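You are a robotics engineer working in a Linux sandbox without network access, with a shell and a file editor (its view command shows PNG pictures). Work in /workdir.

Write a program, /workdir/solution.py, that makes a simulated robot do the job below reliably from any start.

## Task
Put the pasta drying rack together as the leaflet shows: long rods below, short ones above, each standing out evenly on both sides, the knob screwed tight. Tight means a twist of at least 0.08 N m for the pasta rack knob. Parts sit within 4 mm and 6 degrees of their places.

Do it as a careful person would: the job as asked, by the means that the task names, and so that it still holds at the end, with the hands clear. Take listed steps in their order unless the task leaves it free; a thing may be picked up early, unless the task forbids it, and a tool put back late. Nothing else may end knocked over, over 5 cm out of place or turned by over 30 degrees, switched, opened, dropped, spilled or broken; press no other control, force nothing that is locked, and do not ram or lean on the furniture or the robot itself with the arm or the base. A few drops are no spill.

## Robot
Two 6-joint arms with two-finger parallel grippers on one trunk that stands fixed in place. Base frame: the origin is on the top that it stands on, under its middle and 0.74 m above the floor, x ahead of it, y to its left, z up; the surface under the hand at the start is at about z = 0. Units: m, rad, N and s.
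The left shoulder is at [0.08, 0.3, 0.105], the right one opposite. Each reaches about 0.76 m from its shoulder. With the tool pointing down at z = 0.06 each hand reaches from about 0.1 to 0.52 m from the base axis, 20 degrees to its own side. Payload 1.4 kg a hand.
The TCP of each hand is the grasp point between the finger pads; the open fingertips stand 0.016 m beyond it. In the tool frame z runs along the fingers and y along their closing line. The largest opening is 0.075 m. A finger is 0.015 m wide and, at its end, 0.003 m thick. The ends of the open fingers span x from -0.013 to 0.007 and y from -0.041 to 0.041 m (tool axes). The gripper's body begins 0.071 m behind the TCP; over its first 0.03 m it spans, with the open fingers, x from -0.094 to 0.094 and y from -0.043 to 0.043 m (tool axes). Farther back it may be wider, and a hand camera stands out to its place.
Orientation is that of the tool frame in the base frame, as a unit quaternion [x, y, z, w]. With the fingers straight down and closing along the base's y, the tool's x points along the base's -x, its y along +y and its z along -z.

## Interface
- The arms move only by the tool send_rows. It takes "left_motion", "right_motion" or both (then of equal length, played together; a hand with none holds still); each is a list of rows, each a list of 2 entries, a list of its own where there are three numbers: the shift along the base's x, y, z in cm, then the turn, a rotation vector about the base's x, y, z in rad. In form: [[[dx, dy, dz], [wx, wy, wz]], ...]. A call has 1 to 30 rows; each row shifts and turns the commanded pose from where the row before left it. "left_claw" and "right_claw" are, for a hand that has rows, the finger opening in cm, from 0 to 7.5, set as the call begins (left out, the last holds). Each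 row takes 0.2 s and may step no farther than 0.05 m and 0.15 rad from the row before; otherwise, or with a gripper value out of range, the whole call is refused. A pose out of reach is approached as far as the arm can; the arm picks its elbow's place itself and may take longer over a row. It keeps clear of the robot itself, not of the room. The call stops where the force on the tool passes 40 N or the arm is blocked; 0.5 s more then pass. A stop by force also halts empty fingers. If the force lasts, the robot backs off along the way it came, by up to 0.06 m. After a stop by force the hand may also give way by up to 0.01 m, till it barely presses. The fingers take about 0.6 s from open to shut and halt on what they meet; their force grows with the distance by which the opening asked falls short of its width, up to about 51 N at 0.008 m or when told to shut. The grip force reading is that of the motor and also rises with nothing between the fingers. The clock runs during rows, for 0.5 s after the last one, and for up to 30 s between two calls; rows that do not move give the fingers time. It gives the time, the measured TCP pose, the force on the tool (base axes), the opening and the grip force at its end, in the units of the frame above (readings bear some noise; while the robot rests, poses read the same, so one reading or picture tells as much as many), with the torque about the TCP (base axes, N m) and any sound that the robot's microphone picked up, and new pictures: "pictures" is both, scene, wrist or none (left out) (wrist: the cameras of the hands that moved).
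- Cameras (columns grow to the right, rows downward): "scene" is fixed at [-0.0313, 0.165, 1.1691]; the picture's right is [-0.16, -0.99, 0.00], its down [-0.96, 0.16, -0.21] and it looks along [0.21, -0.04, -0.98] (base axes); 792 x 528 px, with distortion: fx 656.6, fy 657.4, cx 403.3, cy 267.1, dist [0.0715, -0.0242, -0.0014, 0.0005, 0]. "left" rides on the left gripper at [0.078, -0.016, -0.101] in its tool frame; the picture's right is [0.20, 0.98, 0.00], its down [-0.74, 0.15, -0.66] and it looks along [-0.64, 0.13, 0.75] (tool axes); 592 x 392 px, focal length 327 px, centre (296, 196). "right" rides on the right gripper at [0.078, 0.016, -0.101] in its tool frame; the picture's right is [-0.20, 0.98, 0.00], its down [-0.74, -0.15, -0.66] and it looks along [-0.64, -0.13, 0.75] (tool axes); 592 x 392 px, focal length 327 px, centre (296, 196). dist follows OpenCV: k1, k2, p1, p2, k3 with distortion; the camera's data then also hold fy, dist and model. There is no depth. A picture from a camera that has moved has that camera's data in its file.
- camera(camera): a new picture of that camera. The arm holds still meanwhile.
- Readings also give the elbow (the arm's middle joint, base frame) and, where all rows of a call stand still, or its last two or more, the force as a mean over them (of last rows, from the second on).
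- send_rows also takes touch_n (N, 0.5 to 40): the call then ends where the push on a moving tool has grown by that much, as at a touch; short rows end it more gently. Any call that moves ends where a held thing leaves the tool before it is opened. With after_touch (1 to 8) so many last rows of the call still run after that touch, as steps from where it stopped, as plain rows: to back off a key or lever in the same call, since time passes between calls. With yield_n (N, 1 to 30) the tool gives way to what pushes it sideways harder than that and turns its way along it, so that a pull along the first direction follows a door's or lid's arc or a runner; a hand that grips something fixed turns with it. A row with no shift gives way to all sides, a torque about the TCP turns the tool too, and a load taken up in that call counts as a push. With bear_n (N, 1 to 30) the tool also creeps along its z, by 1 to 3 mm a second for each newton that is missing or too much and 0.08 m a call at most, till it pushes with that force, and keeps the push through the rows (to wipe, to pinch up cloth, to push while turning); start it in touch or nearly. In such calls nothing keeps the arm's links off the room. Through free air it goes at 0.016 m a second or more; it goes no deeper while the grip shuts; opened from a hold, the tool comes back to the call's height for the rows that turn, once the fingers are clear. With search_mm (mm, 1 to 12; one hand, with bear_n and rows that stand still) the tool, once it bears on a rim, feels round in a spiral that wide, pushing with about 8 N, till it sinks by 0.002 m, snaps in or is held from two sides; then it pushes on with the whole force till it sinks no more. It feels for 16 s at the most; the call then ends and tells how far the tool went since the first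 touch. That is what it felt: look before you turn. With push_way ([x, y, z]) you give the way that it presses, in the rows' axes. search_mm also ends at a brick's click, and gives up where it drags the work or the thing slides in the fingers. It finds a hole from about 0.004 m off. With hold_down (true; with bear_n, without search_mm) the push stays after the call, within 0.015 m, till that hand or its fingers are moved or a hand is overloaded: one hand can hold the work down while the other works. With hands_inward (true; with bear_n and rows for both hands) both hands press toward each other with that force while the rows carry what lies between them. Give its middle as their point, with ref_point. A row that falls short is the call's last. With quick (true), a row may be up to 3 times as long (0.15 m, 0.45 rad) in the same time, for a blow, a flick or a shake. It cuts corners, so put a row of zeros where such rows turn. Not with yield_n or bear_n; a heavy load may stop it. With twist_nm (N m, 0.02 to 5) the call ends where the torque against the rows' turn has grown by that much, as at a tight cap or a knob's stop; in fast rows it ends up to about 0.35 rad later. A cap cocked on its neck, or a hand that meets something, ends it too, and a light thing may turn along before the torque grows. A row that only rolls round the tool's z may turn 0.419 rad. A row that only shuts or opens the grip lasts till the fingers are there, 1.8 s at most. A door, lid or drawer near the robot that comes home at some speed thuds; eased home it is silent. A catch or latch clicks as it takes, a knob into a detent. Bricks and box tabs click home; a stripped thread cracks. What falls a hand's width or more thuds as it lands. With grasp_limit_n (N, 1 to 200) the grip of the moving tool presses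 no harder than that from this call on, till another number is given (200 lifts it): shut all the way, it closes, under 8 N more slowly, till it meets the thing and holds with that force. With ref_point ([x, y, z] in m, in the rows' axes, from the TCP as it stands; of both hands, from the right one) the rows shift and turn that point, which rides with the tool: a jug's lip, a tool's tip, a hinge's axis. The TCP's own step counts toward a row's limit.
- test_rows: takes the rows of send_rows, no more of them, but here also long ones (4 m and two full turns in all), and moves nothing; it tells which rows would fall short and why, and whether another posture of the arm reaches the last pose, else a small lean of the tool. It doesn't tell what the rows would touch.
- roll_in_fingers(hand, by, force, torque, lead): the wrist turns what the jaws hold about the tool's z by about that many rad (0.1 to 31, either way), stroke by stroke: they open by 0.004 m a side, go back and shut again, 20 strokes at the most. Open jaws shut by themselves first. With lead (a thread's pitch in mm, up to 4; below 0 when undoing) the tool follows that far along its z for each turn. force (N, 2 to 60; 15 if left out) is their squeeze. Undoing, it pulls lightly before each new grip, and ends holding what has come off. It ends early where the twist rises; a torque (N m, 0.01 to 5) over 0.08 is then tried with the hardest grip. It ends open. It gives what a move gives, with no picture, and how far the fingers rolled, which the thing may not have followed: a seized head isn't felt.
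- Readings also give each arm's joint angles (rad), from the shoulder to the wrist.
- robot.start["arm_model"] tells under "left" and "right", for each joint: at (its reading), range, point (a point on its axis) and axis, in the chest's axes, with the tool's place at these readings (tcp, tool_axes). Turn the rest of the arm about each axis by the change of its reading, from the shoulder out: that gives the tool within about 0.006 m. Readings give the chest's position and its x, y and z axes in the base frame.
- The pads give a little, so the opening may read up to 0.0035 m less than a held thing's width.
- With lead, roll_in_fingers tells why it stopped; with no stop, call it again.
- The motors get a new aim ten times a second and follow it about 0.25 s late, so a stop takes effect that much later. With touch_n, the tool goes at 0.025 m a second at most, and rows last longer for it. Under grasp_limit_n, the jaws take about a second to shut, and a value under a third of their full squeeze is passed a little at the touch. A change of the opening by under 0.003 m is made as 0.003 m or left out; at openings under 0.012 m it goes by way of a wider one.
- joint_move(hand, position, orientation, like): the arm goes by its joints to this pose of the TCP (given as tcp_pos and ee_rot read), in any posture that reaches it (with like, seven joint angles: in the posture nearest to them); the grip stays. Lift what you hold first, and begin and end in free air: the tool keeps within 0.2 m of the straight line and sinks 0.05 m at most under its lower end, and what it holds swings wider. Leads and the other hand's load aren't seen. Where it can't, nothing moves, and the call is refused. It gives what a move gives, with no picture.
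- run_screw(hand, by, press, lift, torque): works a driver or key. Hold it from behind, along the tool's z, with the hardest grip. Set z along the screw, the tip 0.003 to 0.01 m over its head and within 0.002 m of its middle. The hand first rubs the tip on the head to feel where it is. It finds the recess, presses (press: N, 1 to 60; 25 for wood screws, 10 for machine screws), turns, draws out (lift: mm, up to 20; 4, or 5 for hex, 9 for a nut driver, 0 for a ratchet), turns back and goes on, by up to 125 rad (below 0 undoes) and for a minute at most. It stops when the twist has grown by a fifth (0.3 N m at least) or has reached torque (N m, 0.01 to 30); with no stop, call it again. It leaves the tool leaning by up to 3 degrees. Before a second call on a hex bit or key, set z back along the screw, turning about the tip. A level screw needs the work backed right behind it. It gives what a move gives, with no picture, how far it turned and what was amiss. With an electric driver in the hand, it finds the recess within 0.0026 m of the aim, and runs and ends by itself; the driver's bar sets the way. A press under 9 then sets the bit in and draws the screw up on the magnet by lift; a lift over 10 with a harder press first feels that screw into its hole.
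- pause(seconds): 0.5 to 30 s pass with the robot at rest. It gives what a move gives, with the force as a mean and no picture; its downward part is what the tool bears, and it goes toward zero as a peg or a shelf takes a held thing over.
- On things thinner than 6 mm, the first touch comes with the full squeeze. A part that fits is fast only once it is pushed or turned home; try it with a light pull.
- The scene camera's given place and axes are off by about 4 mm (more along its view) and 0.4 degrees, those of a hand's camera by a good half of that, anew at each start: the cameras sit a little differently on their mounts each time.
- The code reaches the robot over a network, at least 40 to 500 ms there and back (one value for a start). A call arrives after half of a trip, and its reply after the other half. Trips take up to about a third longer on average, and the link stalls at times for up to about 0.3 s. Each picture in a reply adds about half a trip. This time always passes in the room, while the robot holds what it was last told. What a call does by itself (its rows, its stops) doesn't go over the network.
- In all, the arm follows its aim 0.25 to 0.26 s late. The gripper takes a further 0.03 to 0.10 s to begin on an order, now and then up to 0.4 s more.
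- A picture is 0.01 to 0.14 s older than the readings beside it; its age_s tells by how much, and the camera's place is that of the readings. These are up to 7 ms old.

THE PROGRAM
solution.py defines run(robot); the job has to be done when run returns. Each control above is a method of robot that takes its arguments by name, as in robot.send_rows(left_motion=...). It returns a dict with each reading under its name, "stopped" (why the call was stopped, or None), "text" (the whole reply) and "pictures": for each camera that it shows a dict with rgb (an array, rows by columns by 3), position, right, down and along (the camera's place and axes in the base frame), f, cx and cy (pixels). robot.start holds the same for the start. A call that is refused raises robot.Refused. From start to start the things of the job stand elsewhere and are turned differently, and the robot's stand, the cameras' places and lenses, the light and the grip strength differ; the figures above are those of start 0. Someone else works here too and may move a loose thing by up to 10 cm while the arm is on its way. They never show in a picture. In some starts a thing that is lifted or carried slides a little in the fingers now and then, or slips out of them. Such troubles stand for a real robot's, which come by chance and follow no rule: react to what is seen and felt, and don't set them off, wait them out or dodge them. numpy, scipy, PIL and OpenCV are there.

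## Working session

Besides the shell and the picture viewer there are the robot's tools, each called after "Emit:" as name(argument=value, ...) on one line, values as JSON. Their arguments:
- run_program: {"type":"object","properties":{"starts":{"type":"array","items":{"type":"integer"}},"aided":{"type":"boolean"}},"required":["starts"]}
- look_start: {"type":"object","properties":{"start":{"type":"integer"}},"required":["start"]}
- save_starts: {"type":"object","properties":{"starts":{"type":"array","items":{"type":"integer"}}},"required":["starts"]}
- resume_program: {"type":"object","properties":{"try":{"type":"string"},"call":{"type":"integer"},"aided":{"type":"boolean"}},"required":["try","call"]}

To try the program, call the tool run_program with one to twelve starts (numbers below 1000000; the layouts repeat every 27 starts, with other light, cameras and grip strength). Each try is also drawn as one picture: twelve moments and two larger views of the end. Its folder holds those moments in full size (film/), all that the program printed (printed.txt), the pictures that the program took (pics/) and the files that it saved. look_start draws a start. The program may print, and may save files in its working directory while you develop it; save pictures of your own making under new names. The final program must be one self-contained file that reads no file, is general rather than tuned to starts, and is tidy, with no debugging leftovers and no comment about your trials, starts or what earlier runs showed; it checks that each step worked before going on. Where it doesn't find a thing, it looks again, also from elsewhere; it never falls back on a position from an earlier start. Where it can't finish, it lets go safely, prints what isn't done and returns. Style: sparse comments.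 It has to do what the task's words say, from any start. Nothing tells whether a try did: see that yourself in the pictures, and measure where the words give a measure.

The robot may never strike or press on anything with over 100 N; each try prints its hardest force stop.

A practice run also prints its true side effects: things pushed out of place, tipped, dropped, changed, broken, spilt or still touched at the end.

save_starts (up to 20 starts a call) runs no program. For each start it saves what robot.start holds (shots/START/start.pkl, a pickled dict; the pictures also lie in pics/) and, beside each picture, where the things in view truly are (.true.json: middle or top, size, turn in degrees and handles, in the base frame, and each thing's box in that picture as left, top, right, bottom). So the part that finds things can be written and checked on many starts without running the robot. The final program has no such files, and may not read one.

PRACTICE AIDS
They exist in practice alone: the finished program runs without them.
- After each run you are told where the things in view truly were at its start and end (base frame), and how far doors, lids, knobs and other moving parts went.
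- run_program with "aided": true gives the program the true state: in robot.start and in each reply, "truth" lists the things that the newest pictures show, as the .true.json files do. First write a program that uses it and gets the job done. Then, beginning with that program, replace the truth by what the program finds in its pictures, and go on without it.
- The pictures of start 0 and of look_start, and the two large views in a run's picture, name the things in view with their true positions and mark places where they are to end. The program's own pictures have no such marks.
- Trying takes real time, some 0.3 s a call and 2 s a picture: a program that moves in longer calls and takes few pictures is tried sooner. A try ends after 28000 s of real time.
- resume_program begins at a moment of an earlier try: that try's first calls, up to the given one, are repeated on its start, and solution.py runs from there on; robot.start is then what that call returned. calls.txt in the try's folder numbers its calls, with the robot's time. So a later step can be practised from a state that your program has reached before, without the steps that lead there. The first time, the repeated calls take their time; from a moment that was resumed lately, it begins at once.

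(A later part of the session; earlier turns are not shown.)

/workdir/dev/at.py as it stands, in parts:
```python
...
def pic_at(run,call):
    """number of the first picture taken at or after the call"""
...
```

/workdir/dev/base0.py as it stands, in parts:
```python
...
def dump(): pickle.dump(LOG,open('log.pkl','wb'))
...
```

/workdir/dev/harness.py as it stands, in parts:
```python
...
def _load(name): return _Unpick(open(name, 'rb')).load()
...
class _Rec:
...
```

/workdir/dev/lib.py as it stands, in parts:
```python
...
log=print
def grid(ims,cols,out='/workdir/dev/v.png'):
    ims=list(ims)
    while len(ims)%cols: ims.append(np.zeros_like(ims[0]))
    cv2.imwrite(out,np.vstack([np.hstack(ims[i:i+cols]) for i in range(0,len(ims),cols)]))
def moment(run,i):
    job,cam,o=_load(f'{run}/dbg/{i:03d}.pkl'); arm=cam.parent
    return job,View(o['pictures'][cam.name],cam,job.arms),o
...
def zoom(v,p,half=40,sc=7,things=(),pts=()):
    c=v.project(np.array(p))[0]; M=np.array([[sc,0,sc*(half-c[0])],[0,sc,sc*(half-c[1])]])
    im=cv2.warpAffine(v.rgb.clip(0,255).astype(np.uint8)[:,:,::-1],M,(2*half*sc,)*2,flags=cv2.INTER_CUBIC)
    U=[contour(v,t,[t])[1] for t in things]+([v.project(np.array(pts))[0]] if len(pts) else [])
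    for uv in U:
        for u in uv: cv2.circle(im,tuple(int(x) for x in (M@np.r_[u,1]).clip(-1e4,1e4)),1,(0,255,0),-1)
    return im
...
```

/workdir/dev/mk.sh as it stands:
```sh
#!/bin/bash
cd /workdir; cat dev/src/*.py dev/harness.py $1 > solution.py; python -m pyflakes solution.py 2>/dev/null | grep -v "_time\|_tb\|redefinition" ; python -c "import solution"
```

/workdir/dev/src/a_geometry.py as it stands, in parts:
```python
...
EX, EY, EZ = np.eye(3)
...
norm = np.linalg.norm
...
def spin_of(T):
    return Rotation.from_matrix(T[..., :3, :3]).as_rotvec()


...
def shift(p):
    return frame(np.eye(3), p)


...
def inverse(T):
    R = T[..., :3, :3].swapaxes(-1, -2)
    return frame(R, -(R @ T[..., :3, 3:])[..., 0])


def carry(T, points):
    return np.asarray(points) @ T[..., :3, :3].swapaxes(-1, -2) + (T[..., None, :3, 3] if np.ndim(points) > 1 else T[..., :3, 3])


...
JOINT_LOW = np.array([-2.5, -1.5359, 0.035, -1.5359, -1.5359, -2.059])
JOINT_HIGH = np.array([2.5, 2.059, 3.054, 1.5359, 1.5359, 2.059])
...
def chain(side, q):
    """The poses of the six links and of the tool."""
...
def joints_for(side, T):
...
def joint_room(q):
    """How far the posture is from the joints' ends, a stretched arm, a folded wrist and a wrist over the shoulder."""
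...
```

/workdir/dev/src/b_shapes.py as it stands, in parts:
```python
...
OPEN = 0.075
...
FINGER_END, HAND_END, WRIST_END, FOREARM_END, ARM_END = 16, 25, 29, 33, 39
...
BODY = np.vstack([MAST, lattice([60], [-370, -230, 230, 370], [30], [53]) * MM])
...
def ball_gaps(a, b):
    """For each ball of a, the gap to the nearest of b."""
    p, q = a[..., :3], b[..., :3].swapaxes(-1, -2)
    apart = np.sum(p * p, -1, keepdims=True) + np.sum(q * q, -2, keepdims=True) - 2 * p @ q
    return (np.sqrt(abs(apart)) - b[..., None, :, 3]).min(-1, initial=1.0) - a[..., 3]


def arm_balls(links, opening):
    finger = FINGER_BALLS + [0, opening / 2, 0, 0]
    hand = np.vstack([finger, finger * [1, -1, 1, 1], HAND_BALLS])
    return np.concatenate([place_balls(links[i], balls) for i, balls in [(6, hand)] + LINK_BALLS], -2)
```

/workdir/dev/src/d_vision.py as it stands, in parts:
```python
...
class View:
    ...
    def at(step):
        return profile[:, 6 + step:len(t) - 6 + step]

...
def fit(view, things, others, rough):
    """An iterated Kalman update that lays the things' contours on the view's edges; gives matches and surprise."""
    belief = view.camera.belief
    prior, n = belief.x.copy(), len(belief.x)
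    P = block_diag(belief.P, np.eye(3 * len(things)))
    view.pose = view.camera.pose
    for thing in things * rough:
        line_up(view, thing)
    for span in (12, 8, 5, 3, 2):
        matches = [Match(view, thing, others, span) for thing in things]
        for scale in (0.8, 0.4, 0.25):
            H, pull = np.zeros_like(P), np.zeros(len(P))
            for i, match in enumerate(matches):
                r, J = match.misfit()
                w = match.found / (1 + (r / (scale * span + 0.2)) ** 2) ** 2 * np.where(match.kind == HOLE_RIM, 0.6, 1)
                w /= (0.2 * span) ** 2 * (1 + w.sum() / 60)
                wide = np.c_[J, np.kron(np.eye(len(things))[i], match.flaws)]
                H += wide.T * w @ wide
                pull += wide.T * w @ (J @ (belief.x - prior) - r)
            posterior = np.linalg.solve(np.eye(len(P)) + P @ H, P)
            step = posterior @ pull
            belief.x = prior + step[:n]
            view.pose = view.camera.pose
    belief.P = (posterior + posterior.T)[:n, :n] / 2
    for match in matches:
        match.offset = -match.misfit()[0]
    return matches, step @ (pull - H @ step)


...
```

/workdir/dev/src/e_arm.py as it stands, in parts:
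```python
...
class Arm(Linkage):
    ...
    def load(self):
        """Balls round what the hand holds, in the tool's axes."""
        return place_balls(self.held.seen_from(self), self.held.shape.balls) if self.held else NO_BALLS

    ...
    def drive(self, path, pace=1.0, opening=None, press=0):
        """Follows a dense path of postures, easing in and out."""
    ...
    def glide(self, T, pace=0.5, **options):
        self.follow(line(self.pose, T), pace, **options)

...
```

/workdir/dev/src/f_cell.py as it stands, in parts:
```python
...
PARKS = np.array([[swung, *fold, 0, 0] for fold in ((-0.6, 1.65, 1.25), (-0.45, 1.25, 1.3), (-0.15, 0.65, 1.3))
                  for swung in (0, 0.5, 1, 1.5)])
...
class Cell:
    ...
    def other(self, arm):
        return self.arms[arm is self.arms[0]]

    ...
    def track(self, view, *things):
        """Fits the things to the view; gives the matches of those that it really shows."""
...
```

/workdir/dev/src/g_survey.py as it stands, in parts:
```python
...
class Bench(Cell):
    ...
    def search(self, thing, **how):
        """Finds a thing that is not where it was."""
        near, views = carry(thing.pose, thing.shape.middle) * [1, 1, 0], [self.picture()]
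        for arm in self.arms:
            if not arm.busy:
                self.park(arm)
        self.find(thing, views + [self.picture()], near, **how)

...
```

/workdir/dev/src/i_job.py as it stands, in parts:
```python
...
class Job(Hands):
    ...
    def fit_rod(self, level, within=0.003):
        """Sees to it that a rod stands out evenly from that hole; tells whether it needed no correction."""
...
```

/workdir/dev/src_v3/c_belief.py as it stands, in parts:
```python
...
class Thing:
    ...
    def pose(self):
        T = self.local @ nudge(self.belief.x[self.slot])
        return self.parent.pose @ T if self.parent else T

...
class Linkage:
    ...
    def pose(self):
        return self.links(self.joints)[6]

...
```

```bash
cd /workdir && cat dev/at.py; sed -n 104,108p runs/030_start28/calls.txt | cut -c1-600; grep -h "would meet" runs/0[12]*/log.txt runs/030*/log.txt | sed 's/.*would meet/would meet/' | cut -d';' -f1 | sort | uniq -c; grep "would meet" runs/0[12]*/log.txt runs/030*/log.txt | cut -c1-50,110-220
```

```text
exec(open('/workdir/dev/lib.py').read())
import re
def pic_at(run,call):
    """number of the first picture taken at or after the call"""
    n=0
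    for l in open(f'runs/{run}/calls.txt'):
        m=re.match(r'\s*(\d+)',l)
        if m and 'camera' in l:
            n+=1
            if int(m[1])>=call: return n
    return n
104 311.4 s send_rows
105 313.0 s send_rows
106 314.5 s send_rows
107 315.5 s send_rows
108 320.7 s send_rows
      9 would meet the other arm
      4 would meet the robot's body
runs/027_start14/log.txt:[487 1228s]   !! {'left h (row 5: the arm would meet the robot's body; short by 0.008 m and 0.0 rad)", 'stops so far': '1, the hardest a
runs/027_start22/log.txt:[479 1249s]   !! {'left h8 (row 18: the arm would meet the other arm; short by 0.015 m and 0.07 rad)'}
runs/027_start23/log.txt:[718 2073s]   !! {'right 27 (row 27: the arm would meet the other arm; short by 0.004 m and 0.087 rad)'}
runs/027_start8/log.txt:[495 1226s]   !! {'right h (row 5: the arm would meet the robot's body; short by 0.006 m and 0.0 rad)"}
runs/029_start18/log.txt:[21 56s]   !! {'right han(row 15: the arm would meet the other arm; short by 0.005 m and 0.017 rad)'}
runs/029_start5/log.txt:[110 337s]   !! {'right ha(row 2: the arm would meet the other arm; short by 0.01 m and 0.017 rad)'}
runs/030_start28/log.txt:[105 313s]   !! {'left ha(row 4: the arm would meet the robot's body; short by 0.009 m and 0.035 rad)"}
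runs/030_start28/log.txt:[107 316s]   !! {'left ha(row 1: the arm would meet the robot's body; short by 0.035 m and 0.14 rad)"}
runs/030_start28/log.txt:[345 957s]   !! {'right h3 (row 13: the arm would meet the other arm; short by 0.007 m and 0.017 rad)'}
runs/030_start28/log.txt:[346 958s]   !! {'right h (row 4: the arm would meet the other arm; short by 0.014 m and 0.052 rad)'}
runs/030_start28/log.txt:[347 959s]   !! {'right h (row 1: the arm would meet the other arm; short by 0.01 m and 0.035 rad)'}
runs/030_start28/log.txt:[348 962s]   !! {'right h (row 1: the arm would meet the other arm; short by 0.021 m and 0.035 rad)'}
runs/030_start50/log.txt:[90 266s]   !! {'right ha(row 3: the arm would meet the other arm; short by 0.004 m and 0.0 rad)'}
```

```bash
cd /workdir && grep -l test_rows dev/*.py; cat > dev/x11.py <<'E'
def run(robot):
    b=Job(_Rec(robot)); L,R=b.arms; d=b.dice; out=[]
    for a in b.arms:
        a.glide(shift([-0.08, 0, 0.03]) @ a.pose, 1); a.drive(np.linspace(a.joints, PARKS[0], 20)); a.drive(np.linspace(a.joints, PARKS[4], 20))
    def balls(a,q): return arm_balls(chain(a.side,q),OPEN)
    def gaps(a,q,kind):
        B=balls(a,q)
        if kind=='other': return ball_gaps(B[...,:ARM_END-2,:],balls(b.other(a),b.other(a).read)).min(-1)
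        if kind=='own': return ball_gaps(B[...,:HAND_END,:],B[...,WRIST_END+1:ARM_END,:]).min(-1)
        return ball_gaps(B[...,:ARM_END-2,:],BODY).min(-1)
    def probe(a,kind,n):
        q=d.uniform(JOINT_LOW,JOINT_HIGH,(60000,6)); q=q[joint_room(q)>0.05]; q=q[chain(a.side,q)[6][:,2,3]>0.0]; q=q[chain(a.side,q)[6][:,2,3]<0.5]
        g=gaps(a,q,kind); q=q[(g<-0.0)&(g>-0.03)][:n]
        for goal in q:
            dense=np.linspace(joints_for(a.side,a.aim),goal,300); g=gaps(a,dense,kind); k=max(np.argmax(g<0.09),10); e=max(np.argmax(g<=g.min()+1e-9),k+1)
            path=np.vstack([np.linspace(dense[0],dense[k],10),np.linspace(dense[k],dense[e],22)[1:]]); T=chain(a.side,path)[6]
            rows=[[((B-A)[:3,3]*100).tolist(),spin_of(B@inverse(A)).tolist()] for A,B in zip(T,T[1:])]
            try: t=robot.test_rows(**{a.name+'_motion':rows})['text']
            except robot.Refused as e: t='REFUSED '+str(e)
            out.append((a.side,kind,path,b.other(a).read,t))
    probe(L,'own',150); probe(R,'own',100); probe(R,'body',80)
    for q in ([-0.7,0.1,1.3,0.6,0,0],[-0.7,0.1,1.3,0.4,0.9,1.5],[-0.5,0.1,1.3,0.4,-0.9,-1.2],[-0.9,0.2,1.0,1.3,0,0]):
        L.drive(np.linspace(L.joints,q,30)); probe(R,'other',60)
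    _pk.dump(out,open('probe.pkl','wb')); print(len(out),out[0][-1][:500],out[-1][-1][:500])
E
dev/mk.sh dev/x11.py
```

```text
dev/x11.py
```

Emit:
run_program(starts=[0], aided=true)

```text
start 0: the program ran to its end; ended at 89 s after 581 calls; force stops 0; side effects: none; picture: runs/031_start0/film.png
truly, at the start (base frame, m): pasta rack foot middle [0.266, -0.081, 0.015], turned 178.0 degrees; pasta rack post middle [0.439, -0.238, 0.017], turned -136.0 degrees; long drying rod middle [0.166, 0.211, 0.018], turned -97.0 degrees; long drying rod middle [0.211, 0.205, 0.018], turned -97.0 degrees; long drying rod middle [0.257, 0.199, 0.018], turned -97.0 degrees; long drying rod middle [0.302, 0.193, 0.018], turned -97.0 degrees; short drying rod middle [0.24, -0.297, 0.018], turned -112.0 degrees; short drying rod middle [0.283, -0.314, 0.018], turned -112.0 degrees; short drying rod middle [0.326, -0.332, 0.018], turned -112.0 degrees; pasta rack knob middle [0.439, -0.463, 0.016], turned 177.0 degrees; short rod rest middle [0.283, -0.314, 0.009], turned -112.0 degrees; pasta rack leaflet middle [0.62, 0.282, 0.133], turned -105.0 degrees; long rod rest middle [0.234, 0.202, 0.009], turned -97.0 degrees
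truly, at the end (base frame, m): pasta rack foot middle [0.266, -0.081, 0.015], turned 178.0 degrees; pasta rack post middle [0.439, -0.238, 0.017], turned -136.0 degrees; long drying rod middle [0.166, 0.211, 0.018], turned -97.0 degrees; long drying rod middle [0.211, 0.205, 0.018], turned -97.0 degrees; long drying rod middle [0.257, 0.199, 0.018], turned -97.0 degrees; long drying rod middle [0.302, 0.193, 0.018], turned -97.0 degrees; short drying rod middle [0.24, -0.297, 0.018], turned -112.0 degrees; short drying rod middle [0.283, -0.314, 0.018], turned -112.0 degrees; short drying rod middle [0.326, -0.332, 0.018], turned -112.0 degrees; pasta rack knob middle [0.439, -0.463, 0.016], turned 177.0 degrees; long rod rest middle [0.234, 0.202, 0.009], turned -97.0 degrees; short rod rest middle [0.283, -0.314, 0.009], turned -112.0 degrees
570 left hand would fall short: row 27, 28, 29, 30 (row 27: the arm would meet the robot's body; short by 0.012 m and 0.122 rad; no clear posture reaches the last pose from here) every row is in reach
```

```bash
cd /workdir && cat > dev/t48.py <<'E'
exec(open('/workdir/dev/lib.py').read())
import re,collections
D=pickle.load(open('runs/031_start0/probe.pkl','rb'))
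print(collections.Counter((k,re.sub(r'[\d,.]+ ?','',t)[:90]) for _,k,_,_,t in D))
def grp(i): return 'fing' if i<16 else 'rail' if i<22 else ['cam','cam2','cam3','w0','w1','w2','w3'][i-22] if i<29 else 'fore' if i<33 else ['elb','up','up','up','sh','base'][i-33]
S=collections.defaultdict(list); HIT=[];FREE=[]
for side,kind,path,oq,t in D:
    m=re.search(r'\(row (\d+): the arm would meet the (robot|other)',t)
    if not m and 'short' in t or 'REFUSED' in t: continue
    k=int(m[1]) if m else 31
    FREE+=[(side,q,oq) for q in path[8:k]]
    if not m: continue
    q=path[k]; B=arm_balls(chain(side,q),OPEN); O=arm_balls(chain(-side,oq),OPEN); HIT.append((side,q,oq,m[2]))
    def G(a,b): return norm(a[:,None,:3]-b[:,:3],axis=2)-a[:,None,3]-b[:,3]
    if m[2]=='other':
        g=G(B,O); i,j=np.unravel_index(g.argmin(),g.shape); S['other',grp(i),grp(j)].append(round(g.min()*1e3))
    else:
        g=G(B[:HAND_END],B[WRIST_END+1:]); h=G(B[:ARM_END-2],BODY)
        if g.min()<h.min(): i,j=np.unravel_index(g.argmin(),g.shape); S['own',grp(i),grp(j+WRIST_END+1)].append(round(g.min()*1e3))
        else: i,j=np.unravel_index(h.argmin(),h.shape); S['body',grp(i),str(np.round(BODY[j,1:3]*10).astype(int))].append(round(h.min()*1e3))
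for k in sorted(S): print(k,sorted(S[k]))
pickle.dump((HIT,FREE),open('/tmp/hf.pkl','wb'))
E
python dev/t48.py
```

```text
Counter({('other', 'right hand would fall short: row (row : the arm would meet the other arm; short by m and r'): 162, ('own', "left hand would fall short: row (row : the arm would meet the robot's body; short by m and"): 108, ('other', 'every row is in reach'): 77, ('own', "right hand would fall short: row (row : the arm would meet the robot's body; short by m an"): 73, ('own', 'every row is in reach'): 69, ('body', 'every row is in reach'): 37, ('body', "right hand would fall short: row (row : the arm would meet the robot's body; short by m an"): 36, ('body', 'right hand would fall short: row (row : the arm would meet the other arm; short by m and r'): 7, ('other', "right hand would fall short: row (row : the arm would meet the robot's body; short by m an"): 1})
('body', 'cam', '[-2  0]') [-46, -25, -17]
('body', 'cam', '[-4  0]') [-35, -33, -32, -29, -6]
('body', 'cam', '[0 0]') [-6]
('body', 'cam', '[2 0]') [-31, -31, -28, -25, -19, -19, -17, -14]
('body', 'cam', '[4 0]') [-34, -23, -22, -8]
('body', 'cam3', '[0 2]') [-29]
('body', 'fing', '[-2  0]') [-41, -31, -23, -20, -18, -12, -11, -11, -5]
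('body', 'fing', '[-4  0]') [-52, -35, -30, -25, -22, -21, -20, -17, -16, -15, -15, -9, -6]
('body', 'fing', '[0 0]') [-9]
('body', 'fing', '[0 1]') [-34]
('body', 'fing', '[0 2]') [-35, -26, -23, -23]
('body', 'fing', '[2 0]') [-52, -49, -36, -27, -26, -22, -22, -19, -19, -18, -14, -9, -8, -7, -7, -2, 4]
('body', 'fing', '[4 0]') [-36, -35, -33, -29, -20, -19, -18, -18, -17, -16, -12, -10, -9, 0, 3]
('body', 'rail', '[-2  0]') [-34, -32, -30, -12, -10, -7, -3, 12]
('body', 'rail', '[-4  0]') [-13, -11, -4, -4, 5]
('body', 'rail', '[0 0]') [1, 1]
('body', 'rail', '[0 1]') [5]
('body', 'rail', '[0 4]') [-36]
('body', 'rail', '[2 0]') [-2]
('body', 'rail', '[4 0]') [-45, -17, -16, -11]
('body', 'up', '[4 0]') [-13]
('body', 'w1', '[-2  0]') [-31]
('body', 'w1', '[2 0]') [-15]
('body', 'w2', '[4 0]') [-43]
('body', 'w3', '[0 1]') [-21]
('other', 'cam', 'cam') [5]
('other', 'cam', 'fing') [-31, -29, -26, -15, 12]
('other', 'cam', 'rail') [-24, -14]
('other', 'cam', 'up') [-7]
('other', 'cam', 'w0') [-34]
('other', 'cam2', 'fing') [-13]
('other', 'fing', 'cam') [-26, -23, -11, -10]
('other', 'fing', 'cam2') [-20, -5]
('other', 'fing', 'cam3') [-20]
('other', 'fing', 'elb') [15]
('other', 'fing', 'rail') [-22, -22, -21, -18, -14, -13, -11, -5]
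('other', 'fing', 'sh') [-39, -16, -4, -1]
('other', 'fing', 'up') [-15, 0]
('other', 'fing', 'w0') [-33, -33, -30, -30, -24]
('other', 'fing', 'w1') [-21, -12, -10, -5, -4, -3, -2, 1]
('other', 'fing', 'w2') [-26, -21, -20, -20, -16, -11, -11, -8, -7, -6, -6, 4]
('other', 'fing', 'w3') [3]
('other', 'fore', 'fing') [-2, 6]
('other', 'rail', 'cam') [-25, -25, -9, -4]
('other', 'rail', 'fing') [-27, -27, -25, -24, -22, -20, -20, -17, -15, -15, -15, -6, -1]
('other', 'rail', 'rail') [-35, -34, -30, -30, -29, -28, -28, -27, -25, -25, -25, -17, -11, -10, -10, 13]
('other', 'rail', 'sh') [-26, -24]
('other', 'rail', 'up') [-4, 16]
('other', 'rail', 'w0') [-14]
('other', 'rail', 'w2') [-4]
('other', 'rail', 'w3') [8]
('other', 'w0', 'cam') [-24]
('other', 'w0', 'fing') [-36, -34, -33, -27, -21, -19, -18, -14, -13, -12, 3]
('other', 'w0', 'rail') [-31]
('other', 'w1', 'fing') [-13, -12, -11, -3, -2, -1, 1, 3, 4]
('other', 'w1', 'rail') [-1, 7]
('other', 'w1', 'w2') [-14, -3]
('other', 'w2', 'cam') [-17, -8, -5]
('other', 'w2', 'fing') [-16, -15, -9, -7, -6, 12]
('other', 'w2', 'rail') [-11, 6, 8, 14]
('other', 'w2', 'up') [-6]
('other', 'w2', 'w1') [-6, -4]
('other', 'w2', 'w2') [-23, -5]
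('other', 'w2', 'w3') [-1, 6]
('other', 'w3', 'fing') [1, 1, 2, 2, 3, 3, 4, 4, 6, 7, 8, 8, 10]
('other', 'w3', 'rail') [-6, -1, 5, 6, 9, 11, 21, 23]
('other', 'w3', 'w2') [3]
('own', 'cam', 'base') [-21, -18]
('own', 'cam', 'sh') [-37, -29, -29, -28, -25, -23, -23, -23, -22, -21, -20, -19, -19, -17, -16, -14, -14, -14, -12, -12, -9, -8, -8, -7, -6, -2, 1, 4, 8]
('own', 'cam', 'up') [-30, -29, -28, -28, -28, -27, -27, -21, -19, -19, -16, -14, -14, -14, -13, -11, -9, -8, -8, -7, -5, -2, -2, -2, 1, 1, 3, 7]
('own', 'fing', 'base') [-46, -32, -31, -28, -17, -13]
('own', 'fing', 'sh') [-17, -15, -15, -14, -14, -14, -13, -11, -11, -10, -10, -10, -9, -9, -8, -7, -6, -5, -4, -2]
('own', 'rail', 'base') [-13, -11, -9, -8, -7, -6, -5, 0]
('own', 'rail', 'sh') [-7, -4, -3, -2, -2, -2, -1, -1, 0, 1, 1, 1, 2, 2, 5, 8]
```

```bash
cd /workdir && awk -F'[][ ]' '$2>=314 && $2<=359' runs/030_start30/log.txt | grep -v "fit [0-9]*\.[2-9]" | cut -c1-190 | sed 's/long rod/L/g; s/short rod/S/g; s/surprise/s/'
```

```text
[314 811s]    fit 113.1 left s 0 S n44 0.98/0.42 d2.0
[314 811s] lift done [ -5.2  -0.2 -93.1 141.4   0.1 111.1] w 10.9
[314 811s] present S
[317 822s]    fit 114.1 left s 0 S n45 0.96/0.75 d0.4
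[317 822s] glance done False progress [-25.8   0.9] doubt [4.24 1.47 2.07]
[319 828s]    fit 115.1 right s 23 S n39 1.00/1.00 d1.4 | post n142 0.99/0.62 d3.3 | L n26 0.88/0.83 d2.8 | L n19 0.95/0.00 d2.7 | L n53 0.98/0.83 d2.2 | 
[319 828s] glance done True progress [-26.7   3.2] doubt [0.97 0.78 0.28]
[320 832s] settle done progress [-7.6  2. ] doubt [1.03 0.9  0.48]
[322 835s]    fit 116.1 right s 16 S n66 1.00/1.00 d1.4 | foot n15 0.27/0.00 d2.0 | post n152 0.96/0.76 d1.9 | L n13 0.93/0.58 d1.5 | L n30 0.93/0.79 d1.5 | long
[322 835s] glance done True progress [-7.2  1.2] doubt [0.92 0.64 0.32]
[322 835s] settle done progress [-7.2  1.2] doubt [0.92 0.64 0.32]
[323 835s]    fit 117.1 right s 7 S n66 1.00/1.00 d0.1 | foot n17 0.18/0.00 d0.2 | post n153 0.96/0.71 d0.2 | L n13 0.93/0.58 d0.2 | L n30 0.97/0.95 d0.2 | long 
[323 835s] glance done True progress [-7.2  1.2] doubt [0.91 0.63 0.28]
[324 835s]    fit 118.1 left s 0 S n44 0.95/0.50 d0.1
[324 835s] glance done False progress [-7.1  0.1] doubt [0.89 0.71 0.3 ]
[325 842s] settle done progress [-3.7  0.5] doubt [0.91 0.83 0.4 ]
[326 846s] has_entered progress [15.9  0.3] doubt [0.9  0.85 0.43]
[327 846s]    fit 119.1 right s 6 S n68 1.00/0.00 d0.3 | foot n15 0.27/0.00 d0.5 | post n150 0.96/0.78 d0.8 | L n11 0.79/0.50 d1.5 | L n31 0.94/0.90 d1.9 | long 
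[327 846s] glance done True progress [0.7 3.4] doubt [1.73 1.2  0.99]
[328 846s]    fit 120.1 left s 0 S n51 0.82/0.00 d0.1
[328 846s] glance done False progress [0.9 2.6] doubt [1.01 0.77 0.95]
[328 846s] has_entered done False
[329 853s] present S
[331 855s]    fit 121.1 left s 0 S n45 0.93/0.75 d0.6
[331 855s] glance done False progress [-25.5   1.3] doubt [8.43 4.57 8.05]
[333 859s]    fit 122.1 right s 6 S n39 1.00/1.00 d0.9 | post n122 0.99/0.70 d1.8 | L n25 0.72/0.67 d1.6 | L n24 0.96/0.17 d1.4 | L n19 0.84/0.00 d1.4 | l
[333 859s] glance done True progress [-25.8   0.5] doubt [1.06 0.86 0.26]
[334 863s] settle done progress [-7.   1.2] doubt [1.1  0.94 0.46]
[336 866s]    fit 123.1 right s 7 S n58 0.98/0.89 d0.9 | post n105 0.95/0.88 d0.8 | L n54 0.93/0.83 d0.4 | S n57 0.81/0.75 d0.2
[336 866s] glance done True progress [-6.5  0.2] doubt [0.8  0.53 0.37]
[336 866s] settle done progress [-6.5  0.2] doubt [0.8  0.53 0.37]
[337 866s]    fit 124.1 right s 2 S n59 0.97/0.78 d0.1 | post n103 0.96/0.93 d0.1 | L n54 0.94/0.83 d0.1 | S n57 0.79/0.75 d0.2
[337 866s] glance done True progress [-6.2  0.1] doubt [0.79 0.52 0.49]
[338 866s]    fit 125.1 left s 1 S n43 0.93/0.50 d0.2
[338 866s] glance done False progress [-6.1  0.7] doubt [0.78 0.62 0.48]
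[339 870s] settle done progress [-3.5  0.4] doubt [0.79 0.81 0.51]
[340 875s] has_entered progress [15.9  1. ] doubt [0.79 0.88 0.56]
[341 875s]    fit 126.1 right s 6 S n56 1.00/0.00 d0.2 | post n90 0.65/0.00 d6.3 | L n47 0.89/0.58 d2.6 | S n60 0.43/0.50 d2.3
[341 875s] glance done True progress [-3.5  2.1] doubt [1.67 1.11 0.9 ]
[342 875s]    fit 127.1 left s 1 S n52 0.77/0.00 d0.5
[342 875s] glance done False progress [-3.5  2.3] doubt [1.   0.76 0.65]
[342 875s] has_entered done False
[343 881s] present S
[345 883s]    fit 128.1 left s 0 S n44 0.95/0.50 d0.5
[345 883s] glance done False progress [-25.    2.2] doubt [8.41 4.56 8.06]
[347 888s]    fit 129.1 right s 6 S n66 1.00/1.00 d0.8 | post n94 1.00/0.43 d1.1 | L n25 0.92/1.00 d0.9 | S n76 1.00/1.00 d0.9
[347 888s] glance done True progress [-25.    2.1] doubt [0.98 0.92 0.33]
[348 891s] settle done progress [-6.9  1.3] doubt [1.04 0.92 0.47]
[350 896s]    fit 130.1 right s 12 S n44 1.00/1.00 d1.7 | post n83 0.95/0.00 d1.2 | L n11 0.64/0.00 d1.3 | L n48 0.90/0.00 d1.3 | S n82 0.94/0.89 d1.0
[350 896s] glance done True progress [-6.1  1. ] doubt [0.85 0.3  0.3 ]
[350 896s] settle done progress [-6.1  1. ] doubt [0.85 0.3  0.3 ]
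[351 896s]    fit 131.1 right s 4 S n44 1.00/1.00 d0.2 | post n83 0.97/0.00 d0.2 | L n11 0.71/0.00 d0.2 | L n48 0.92/0.00 d0.2 | S n82 0.95/0.89 d0.2
[351 896s] glance done True progress [-6.1  0.9] doubt [0.84 0.28 0.27]
[352 896s]    fit 132.1 left s 0 S n44 0.95/0.50 d0.0
[352 896s] glance done False progress [-6.1  1.2] doubt [0.83 0.56 0.29]
[355 906s] settle done progress [-3.4  0.5] doubt [0.81 0.88 0.38]
[356 910s] has_entered progress [16.8  0.4] doubt [0.8  0.89 0.41]
[357 910s]    fit 133.1 right s 21 S n65 0.82/0.28 d1.8 | post n88 0.11/0.00 d11.4 | L n25 0.20/0.00 d18.0 | L n59 0.05/0.00 d20.0 | S n84 0.42/0.44 d22.
[357 910s] glance done True progress [0.1 1.4] doubt [1.89 0.56 0.93]
[358 910s]    fit 134.1 left s 0 S n51 0.80/0.00 d0.3
[358 910s] glance done False progress [-0.   1.7] doubt [1.25 0.53 0.83]
[358 910s] has_entered done False
[359 916s] SETBACK the S does not go in @ run/run/attempt/attempt/fit_rod/thread_rod 
[359 916s] recover 
```

```bash
cd /workdir && cat > dev/t49.py <<'E'
exec(open('/workdir/dev/lib.py').read())
ims=[]
for spec in sys.argv[2:]:
    s,i=spec.split(':'); b,v,o=moment(f'runs/{sys.argv[1]}_start{s}',int(i)); t=b.at_hand
    tip=carry(t.pose,(t.shape.half if isinstance(t.shape,Rod) else 0)*EZ)
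    ims.append(zoom(v,tip,55,4))
grid(ims,3)
E
python dev/t49.py 030 30:115 30:117 30:119 30:122 30:124 30:126 30:129 30:131 30:133
```

```text
(no output)
```

View /workdir/dev/v.png

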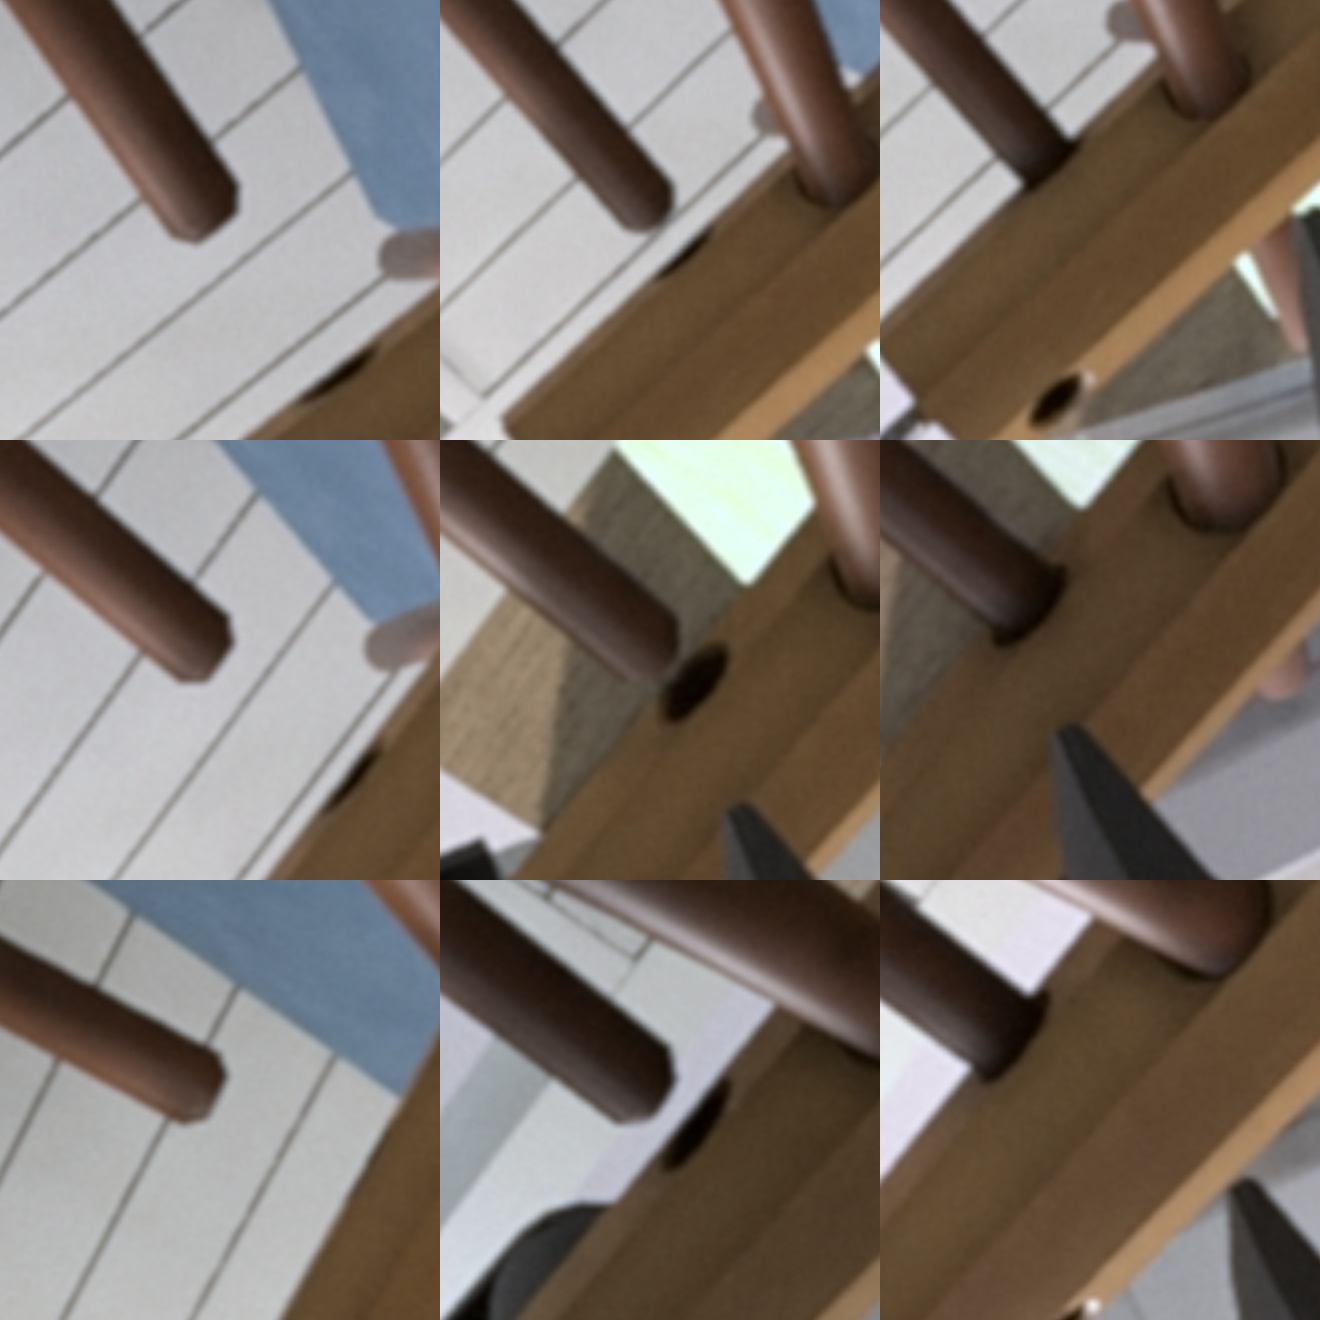

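```bash
cd /workdir && cat > dev/t50.py <<'E'
exec(open('/workdir/dev/at.py').read())
import collections
S=collections.defaultdict(list)
for d in sorted(sum((glob.glob(f'runs/{r}_*') for r in sys.argv[1:]),[])):
    level=0; L=open(d+'/log.txt').read().split('\n')
    for i,l in enumerate(L):
        m=re.search(r'CHECKPOINT fit_rod(\d)',l)
        if m: level=int(m[1])+1
        if 'has_entered done' in l:
            p=re.search(r'progress \[([^\]]*)\]',L[i-1])[1].split()
            S[level].append(('.' if 'True' in l else f'<{d[14:]}@{l.split()[0][1:]} {p[0]}/{p[1]}>',float(p[0])))
for k in sorted(S): print(k,len(S[k]),sum(s!='.' for s,_ in S[k]),np.round(np.percentile([p for s,p in S[k] if s=='.'],[5,25,50,95]),1),''.join(s for s,_ in S[k]))
E
python dev/t50.py 029 030
```

```text
0 28 4 [13.2 14.8 15.4 16.6] ...<15@95 0.6/0.2>.<16@116 -2.3/0.8>........<28@158 10.4/3.5>.<29@120 1./2.4>...........
1 28 4 [13.7 14.4 15.5 20.4] .........<5@193 -29.2/0.6>..........<48@167 1.6/6.8><48@189 5.1/2.5><48@205 22.1/38.3>.....
2 27 3 [13.7 15.  15.6 34.6] ...............<35@257 -3.5/2.7>......<50@263 0.6/2.>.<51@221 -4.8/1.>..
3 25 2 [14.2 15.  15.9 17.5] <10@264 13.2/3.1>............<29@255 0.4/1.7>...........
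4 24 1 [13.3 14.1 15.2 35.9] ..............<35@379 -0.7/0.6>.........
5 31 7 [12.1 13.3 14.4 16.7] .<11@326 1.5/0.2>...<16@345 -2.3/0.6>........<29@351 1.3/0.8>.<30@328 0.9/2.6><30@342 -3.5/2.3><30@358 -0./1.7>.....<48@420 -2.7/0.4>......
6 27 5 [13.5 14.4 15.2 16.8] .........<5@453 -0.9/2.>...<29@420 0.8/0.7>...<39@433 5.2/1.8>.<41@398 -0.1/8.5>..<49@456 5.3/1.8>....
```

```bash
cd /workdir && cat > dev/t51.py <<'E'
exec(open('/workdir/dev/at.py').read())
ims=[]
for spec in sys.argv[1:]:
    r,s,c=spec.split(':'); run=f'{r}_start{s}'; k=pic_at(run,int(c))
    for i in (k-3,k-1):
        b,v,o=moment(f'runs/{run}',i); t=b.at_hand
        if i==k-3: tip=carry(t.pose,(t.shape.half+0.012 if isinstance(t.shape,Rod) else 0)*EZ)
        im=zoom(v,tip,42,3); cv2.putText(im,spec,(3,14),0,0.5,(0,255,0),1); ims.append(im)
        if i==k-1:
            T={x['name'].split()[-1]:x for x in o['truth']}; T0={x['name'].split()[-1]:x for x in o0['truth']}
            print(spec,*[(n,np.round((np.array(T[n]['centre'])-T0[n]['centre'])*1e3),T[n]['yaw']-T0[n]['yaw'],T[n]['tilt']) for n in ('foot','post') if n in T and n in T0],np.round(t.pose[:3,2],2))
        o0=o
grid(ims,6)
E
python dev/t51.py 029:15:95 029:16:116 030:28:158 030:29:120 029:5:193 030:48:167 030:48:189 030:48:205 030:35:257 030:50:263 030:51:221 030:29:255 030:35:379 029:11:326 029:16:345
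```

```text
029:15:95 ('foot', array([0., 0., 0.]), 0.0, 0) ('post', array([0., 0., 0.]), 0.0, 0) [-0.19 -0.98 -0.  ]
029:16:116 ('foot', array([0., 0., 0.]), 0.0, 0) ('post', array([0., 0., 0.]), -1.0, 0) [-0.62 -0.79  0.  ]
030:28:158 ('foot', array([0., 0., 0.]), 0.0, 0) ('post', array([0., 0., 0.]), 0.0, 0) [-0.18  0.98 -0.  ]
030:29:120 ('foot', array([-4.,  9.,  0.]), 0.0, 0) ('post', array([-5., 12.,  0.]), 0.0, 1) [-0.37  0.93 -0.02]
029:5:193 ('foot', array([0., 0., 0.]), 0.0, 0) ('post', array([0., 0., 0.]), 0.0, 0) [-0.19  0.98 -0.  ]
030:48:167 ('foot', array([-6.,  3.,  0.]), 0.0, 0) ('post', array([-10.,   5.,   1.]), 1.0, 2) [-0.87  0.5   0.  ]
030:48:189 ('foot', array([-7.,  5.,  0.]), 0.0, 0) ('post', array([-11.,   7.,   1.]), 0.0, 2) [-0.87  0.49 -0.01]
030:48:205 ('foot', array([0., 0., 0.]), 0.0, 0) ('post', array([0., 0., 0.]), 0.0, 0) [-0.87  0.49 -0.01]
030:35:257 ('foot', array([0., 0., 0.]), 0.0, 0) ('post', array([0., 0., 0.]), 0.0, 0) [-0.52 -0.85  0.  ]
030:50:263 ('foot', array([ 2., -5.,  0.]), -1.0, 0) ('post', array([ 4., -9.,  0.]), -1.0, 2) [ 0.18 -0.98 -0.  ]
030:51:221 ('foot', array([0., 0., 0.]), 0.0, 0) ('post', array([ 0., -1.,  0.]), 0.0, 0) [ 0.33 -0.95 -0.  ]
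030:29:255 ('foot', array([ 0., -1.,  0.]), -1.0, 0) ('post', array([-1., -5.,  1.]), 0.0, 2) [-0.37 -0.93 -0.02]
030:35:379 ('foot', array([0., 0., 0.]), 0.0, 0) ('post', array([0., 0., 0.]), 0.0, 0) [-0.85  0.53 -0.01]
029:11:326 ('foot', array([0., 0., 0.]), 0.0, 0) ('post', array([-1.,  0.,  0.]), 0.0, 0) [-0.99  0.14 -0.01]
029:16:345 ('foot', array([0., 0., 0.]), 0.0, 0) ('post', array([ 0., -1.,  0.]), 0.0, 0) [-0.98  0.2   0.  ]
```

View /workdir/dev/v.png

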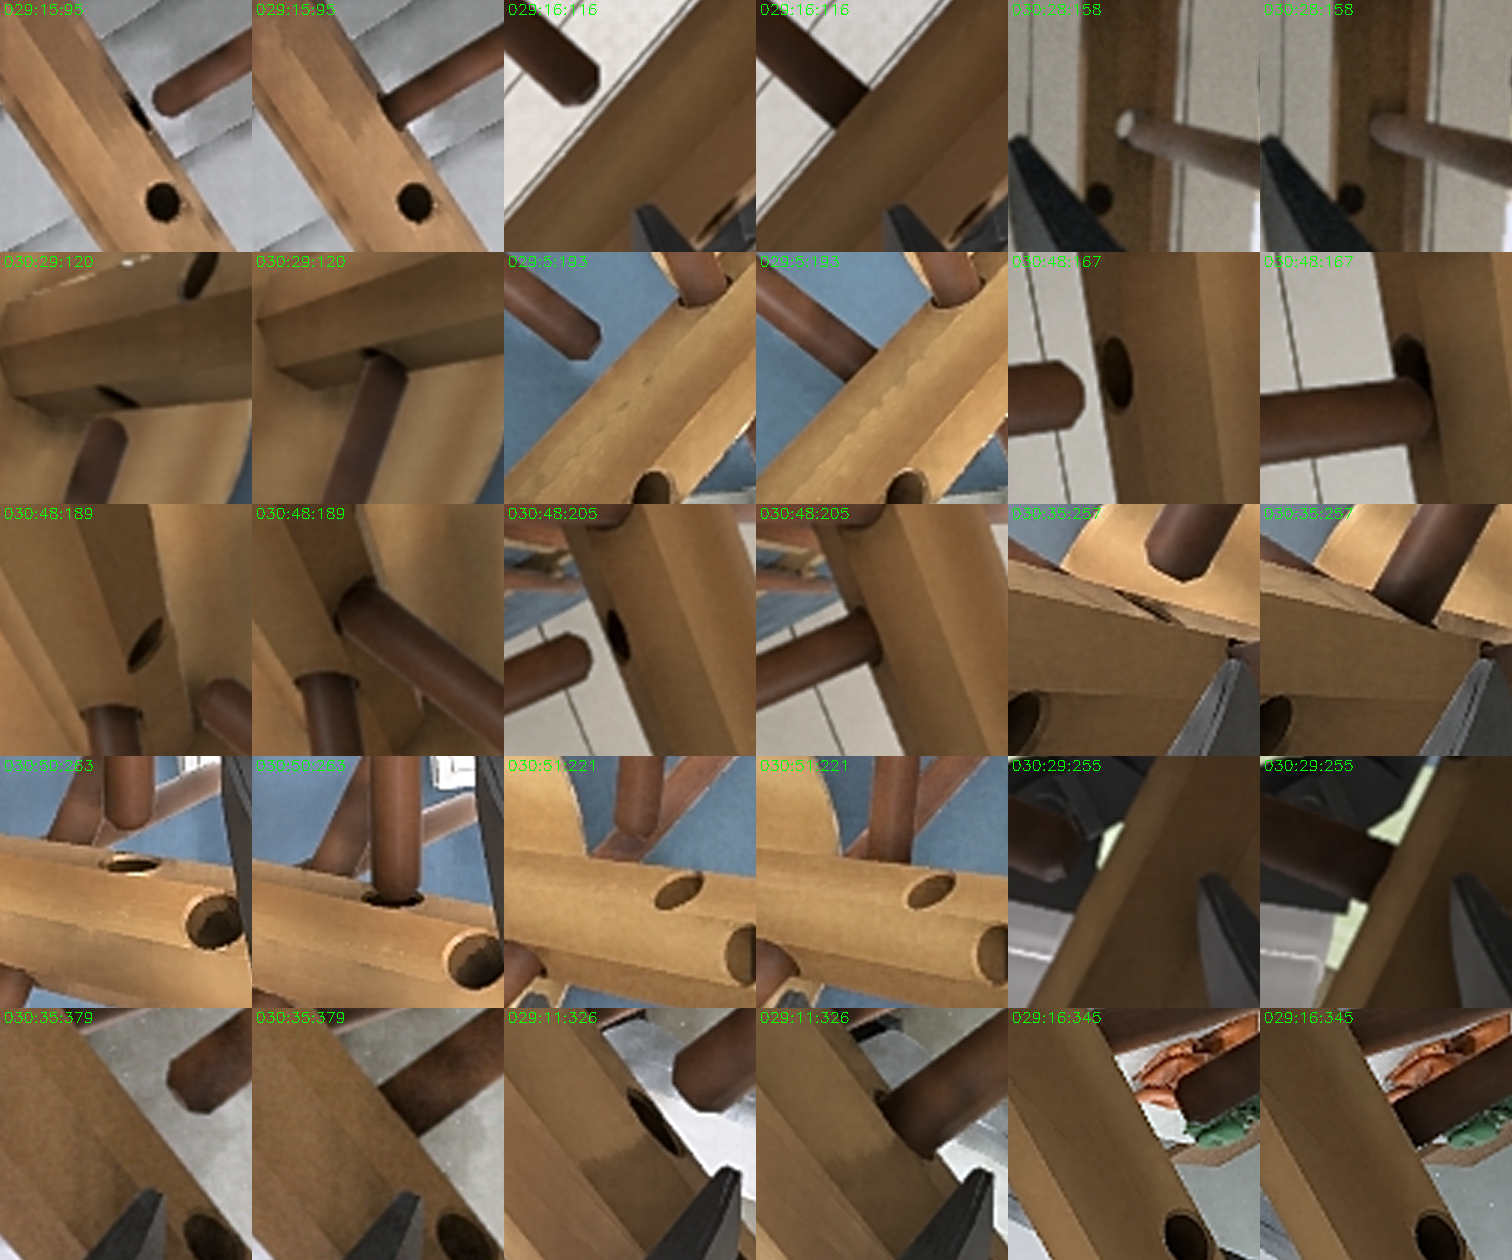

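```bash
cd /workdir && cat > dev/t52.py <<'E'
exec(open('/workdir/dev/at.py').read())
n=0; ok=[]
for d in sorted(sum((glob.glob(f'runs/{r}_*') for r in sys.argv[1:]),[])):
    L=open(d+'/log.txt').read().split('\n')
    for l in L:
        if 'has_entered done' in l:
            k=pic_at(d[5:],int(l.split()[0][1:])); b,v,o=moment(d,k-1); o0=_load(f'{d}/dbg/{k-3:03d}.pkl')[2]
            T={x['name'].split()[-1]:x for x in o['truth']}; T0={x['name'].split()[-1]:x for x in o0['truth']}
            mv=norm(np.array(T['post']['centre'])-T0['post']['centre'])*1e3 if 'post' in T and 'post' in T0 else -1
            rod=b.at_hand; tip=carry(rod.pose,rod.shape.half*EZ); p0=carry(inverse(b.post.pose),tip)
            seen=b.track(v,*b.rack); tip=carry(rod.pose,rod.shape.half*EZ)
            e=rod.pose[:3,:3].T@(carry(b.post.pose,p0)-tip)*1e3; n+=1
            if 'False' in l or mv>2 or norm(e)>2.5 or b.post not in seen: print(d[5:],l.split()[0],l.split()[-1],'true move',round(mv),'seen',b.post in seen,'along',round(e[2],1),'off',round(norm(e[:2]),1))
print(n)
E
(python dev/t52.py 029 > /tmp/a.txt &  python dev/t52.py 030 > /tmp/b.txt; wait); cat /tmp/a.txt /tmp/b.txt;  awk -F'[][ ]' '$2>=148 && $2<=166' runs/030_start48/log.txt | grep -v "fit [0-9]*\.[2-9]" | cut -c1-190 | sed 's/long rod/L/g; s/short rod/S/g; s/surprise/s/'
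```

```text
029_start10 [264 False true move 4 seen True along 0.5 off 1.6
029_start10 [315 True true move 0 seen True along -1.3 off 2.4
029_start11 [326 False true move 1 seen True along 0.8 off 0.3
029_start13 [235 True true move 0 seen True along -2.4 off 1.9
029_start15 [95 False true move 0 seen True along 0.1 off 0.4
029_start16 [116 False true move 0 seen True along 0.1 off 0.5
029_start16 [345 False true move 1 seen True along 0.3 off 0.6
029_start5 [193 False true move 0 seen True along -0.0 off 1.4
029_start5 [453 False true move 0 seen True along 0.1 off 0.9
87
030_start28 [158 False true move 0 seen True along 1.3 off 0.4
030_start29 [120 False true move 13 seen True along 10.2 off 0.7
030_start29 [255 False true move 5 seen True along 6.1 off 1.8
030_start29 [351 False true move 0 seen True along 0.3 off 0.3
030_start29 [420 False true move 0 seen True along 0.1 off 0.7
030_start30 [328 False true move 2 seen True along 1.9 off 2.8
030_start30 [342 False true move 1 seen True along -0.1 off 2.2
030_start30 [358 False true move 1 seen True along 1.4 off 1.5
030_start35 [257 False true move 0 seen True along 0.1 off 0.7
030_start35 [379 False true move 0 seen True along -0.1 off 0.2
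030_start39 [325 True true move 3 seen True along 0.3 off 2.9
030_start39 [433 False true move 5 seen True along 6.6 off 3.8
030_start41 [398 False true move 6 seen True along 11.2 off 3.0
030_start47 [198 True true move 0 seen True along -5.8 off 0.6
030_start48 [167 False true move 11 seen True along 9.4 off 0.8
030_start48 [189 False true move 13 seen True along 9.8 off 0.4
030_start48 [205 False true move 0 seen True along -0.1 off 0.1
030_start48 [420 False true move 0 seen True along 0.1 off 0.4
030_start49 [456 False true move 4 seen True along 6.1 off 3.1
030_start50 [263 False true move 10 seen True along 9.2 off 2.1
030_start51 [221 False true move 1 seen True along -0.1 off 0.1
103
[149 438s]    fit 53.1 left s 1 L n39 0.62/0.00 d0.6
[149 438s] glance done False progress [-24.6   1.2] doubt [3.94 1.96 2.69]
[151 446s]    fit 54.1 right s 8 L n41 0.90/0.53 d2.2 | foot n83 1.00/0.00 d1.5 | post n179 0.94/0.92 d1.5 | L n72 0.94/1.00 d1.3
[151 446s] glance done True progress [-15.4   1.7] doubt [0.41 1.35 0.57]
[156 460s] settle done progress [-6.4  0.5] doubt [0.62 1.41 0.65]
[158 467s]    fit 55.1 right s 30 L n60 0.90/0.33 d3.4 | post n251 1.00/0.89 d1.2 | L n17 1.00/0.42 d1.3
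[158 467s] glance done True progress [-11.8   6.7] doubt [0.64 0.23 0.47]
[159 471s] settle done progress [-7.5  0.5] doubt [0.68 0.83 0.52]
[160 471s]    fit 56.1 right s 6 L n58 1.00/1.00 d0.9 | post n254 0.99/0.91 d0.3 | L n16 1.00/0.42 d0.3
[160 471s] glance done True progress [-7.5  2. ] doubt [0.67 0.24 0.42]
[161 471s]    fit 57.1 left s 1 L n40 0.57/0.00 d0.1
[161 471s] glance done False progress [-7.3  1.9] doubt [0.67 0.7  0.43]
[164 481s] settle done progress [-2.9  0.4] doubt [0.66 1.   0.48]
[165 486s] has_entered progress [13.1  3.4] doubt [0.7  1.12 0.51]
[166 486s]    fit 58.1 right s 10 L n57 1.00/0.00 d2.0 | post n237 0.52/0.08 d8.2 | L n37 0.27/0.08 d6.8
[166 486s] glance done True progress [1.3 6.2] doubt [2.38 0.6  1.51]
```

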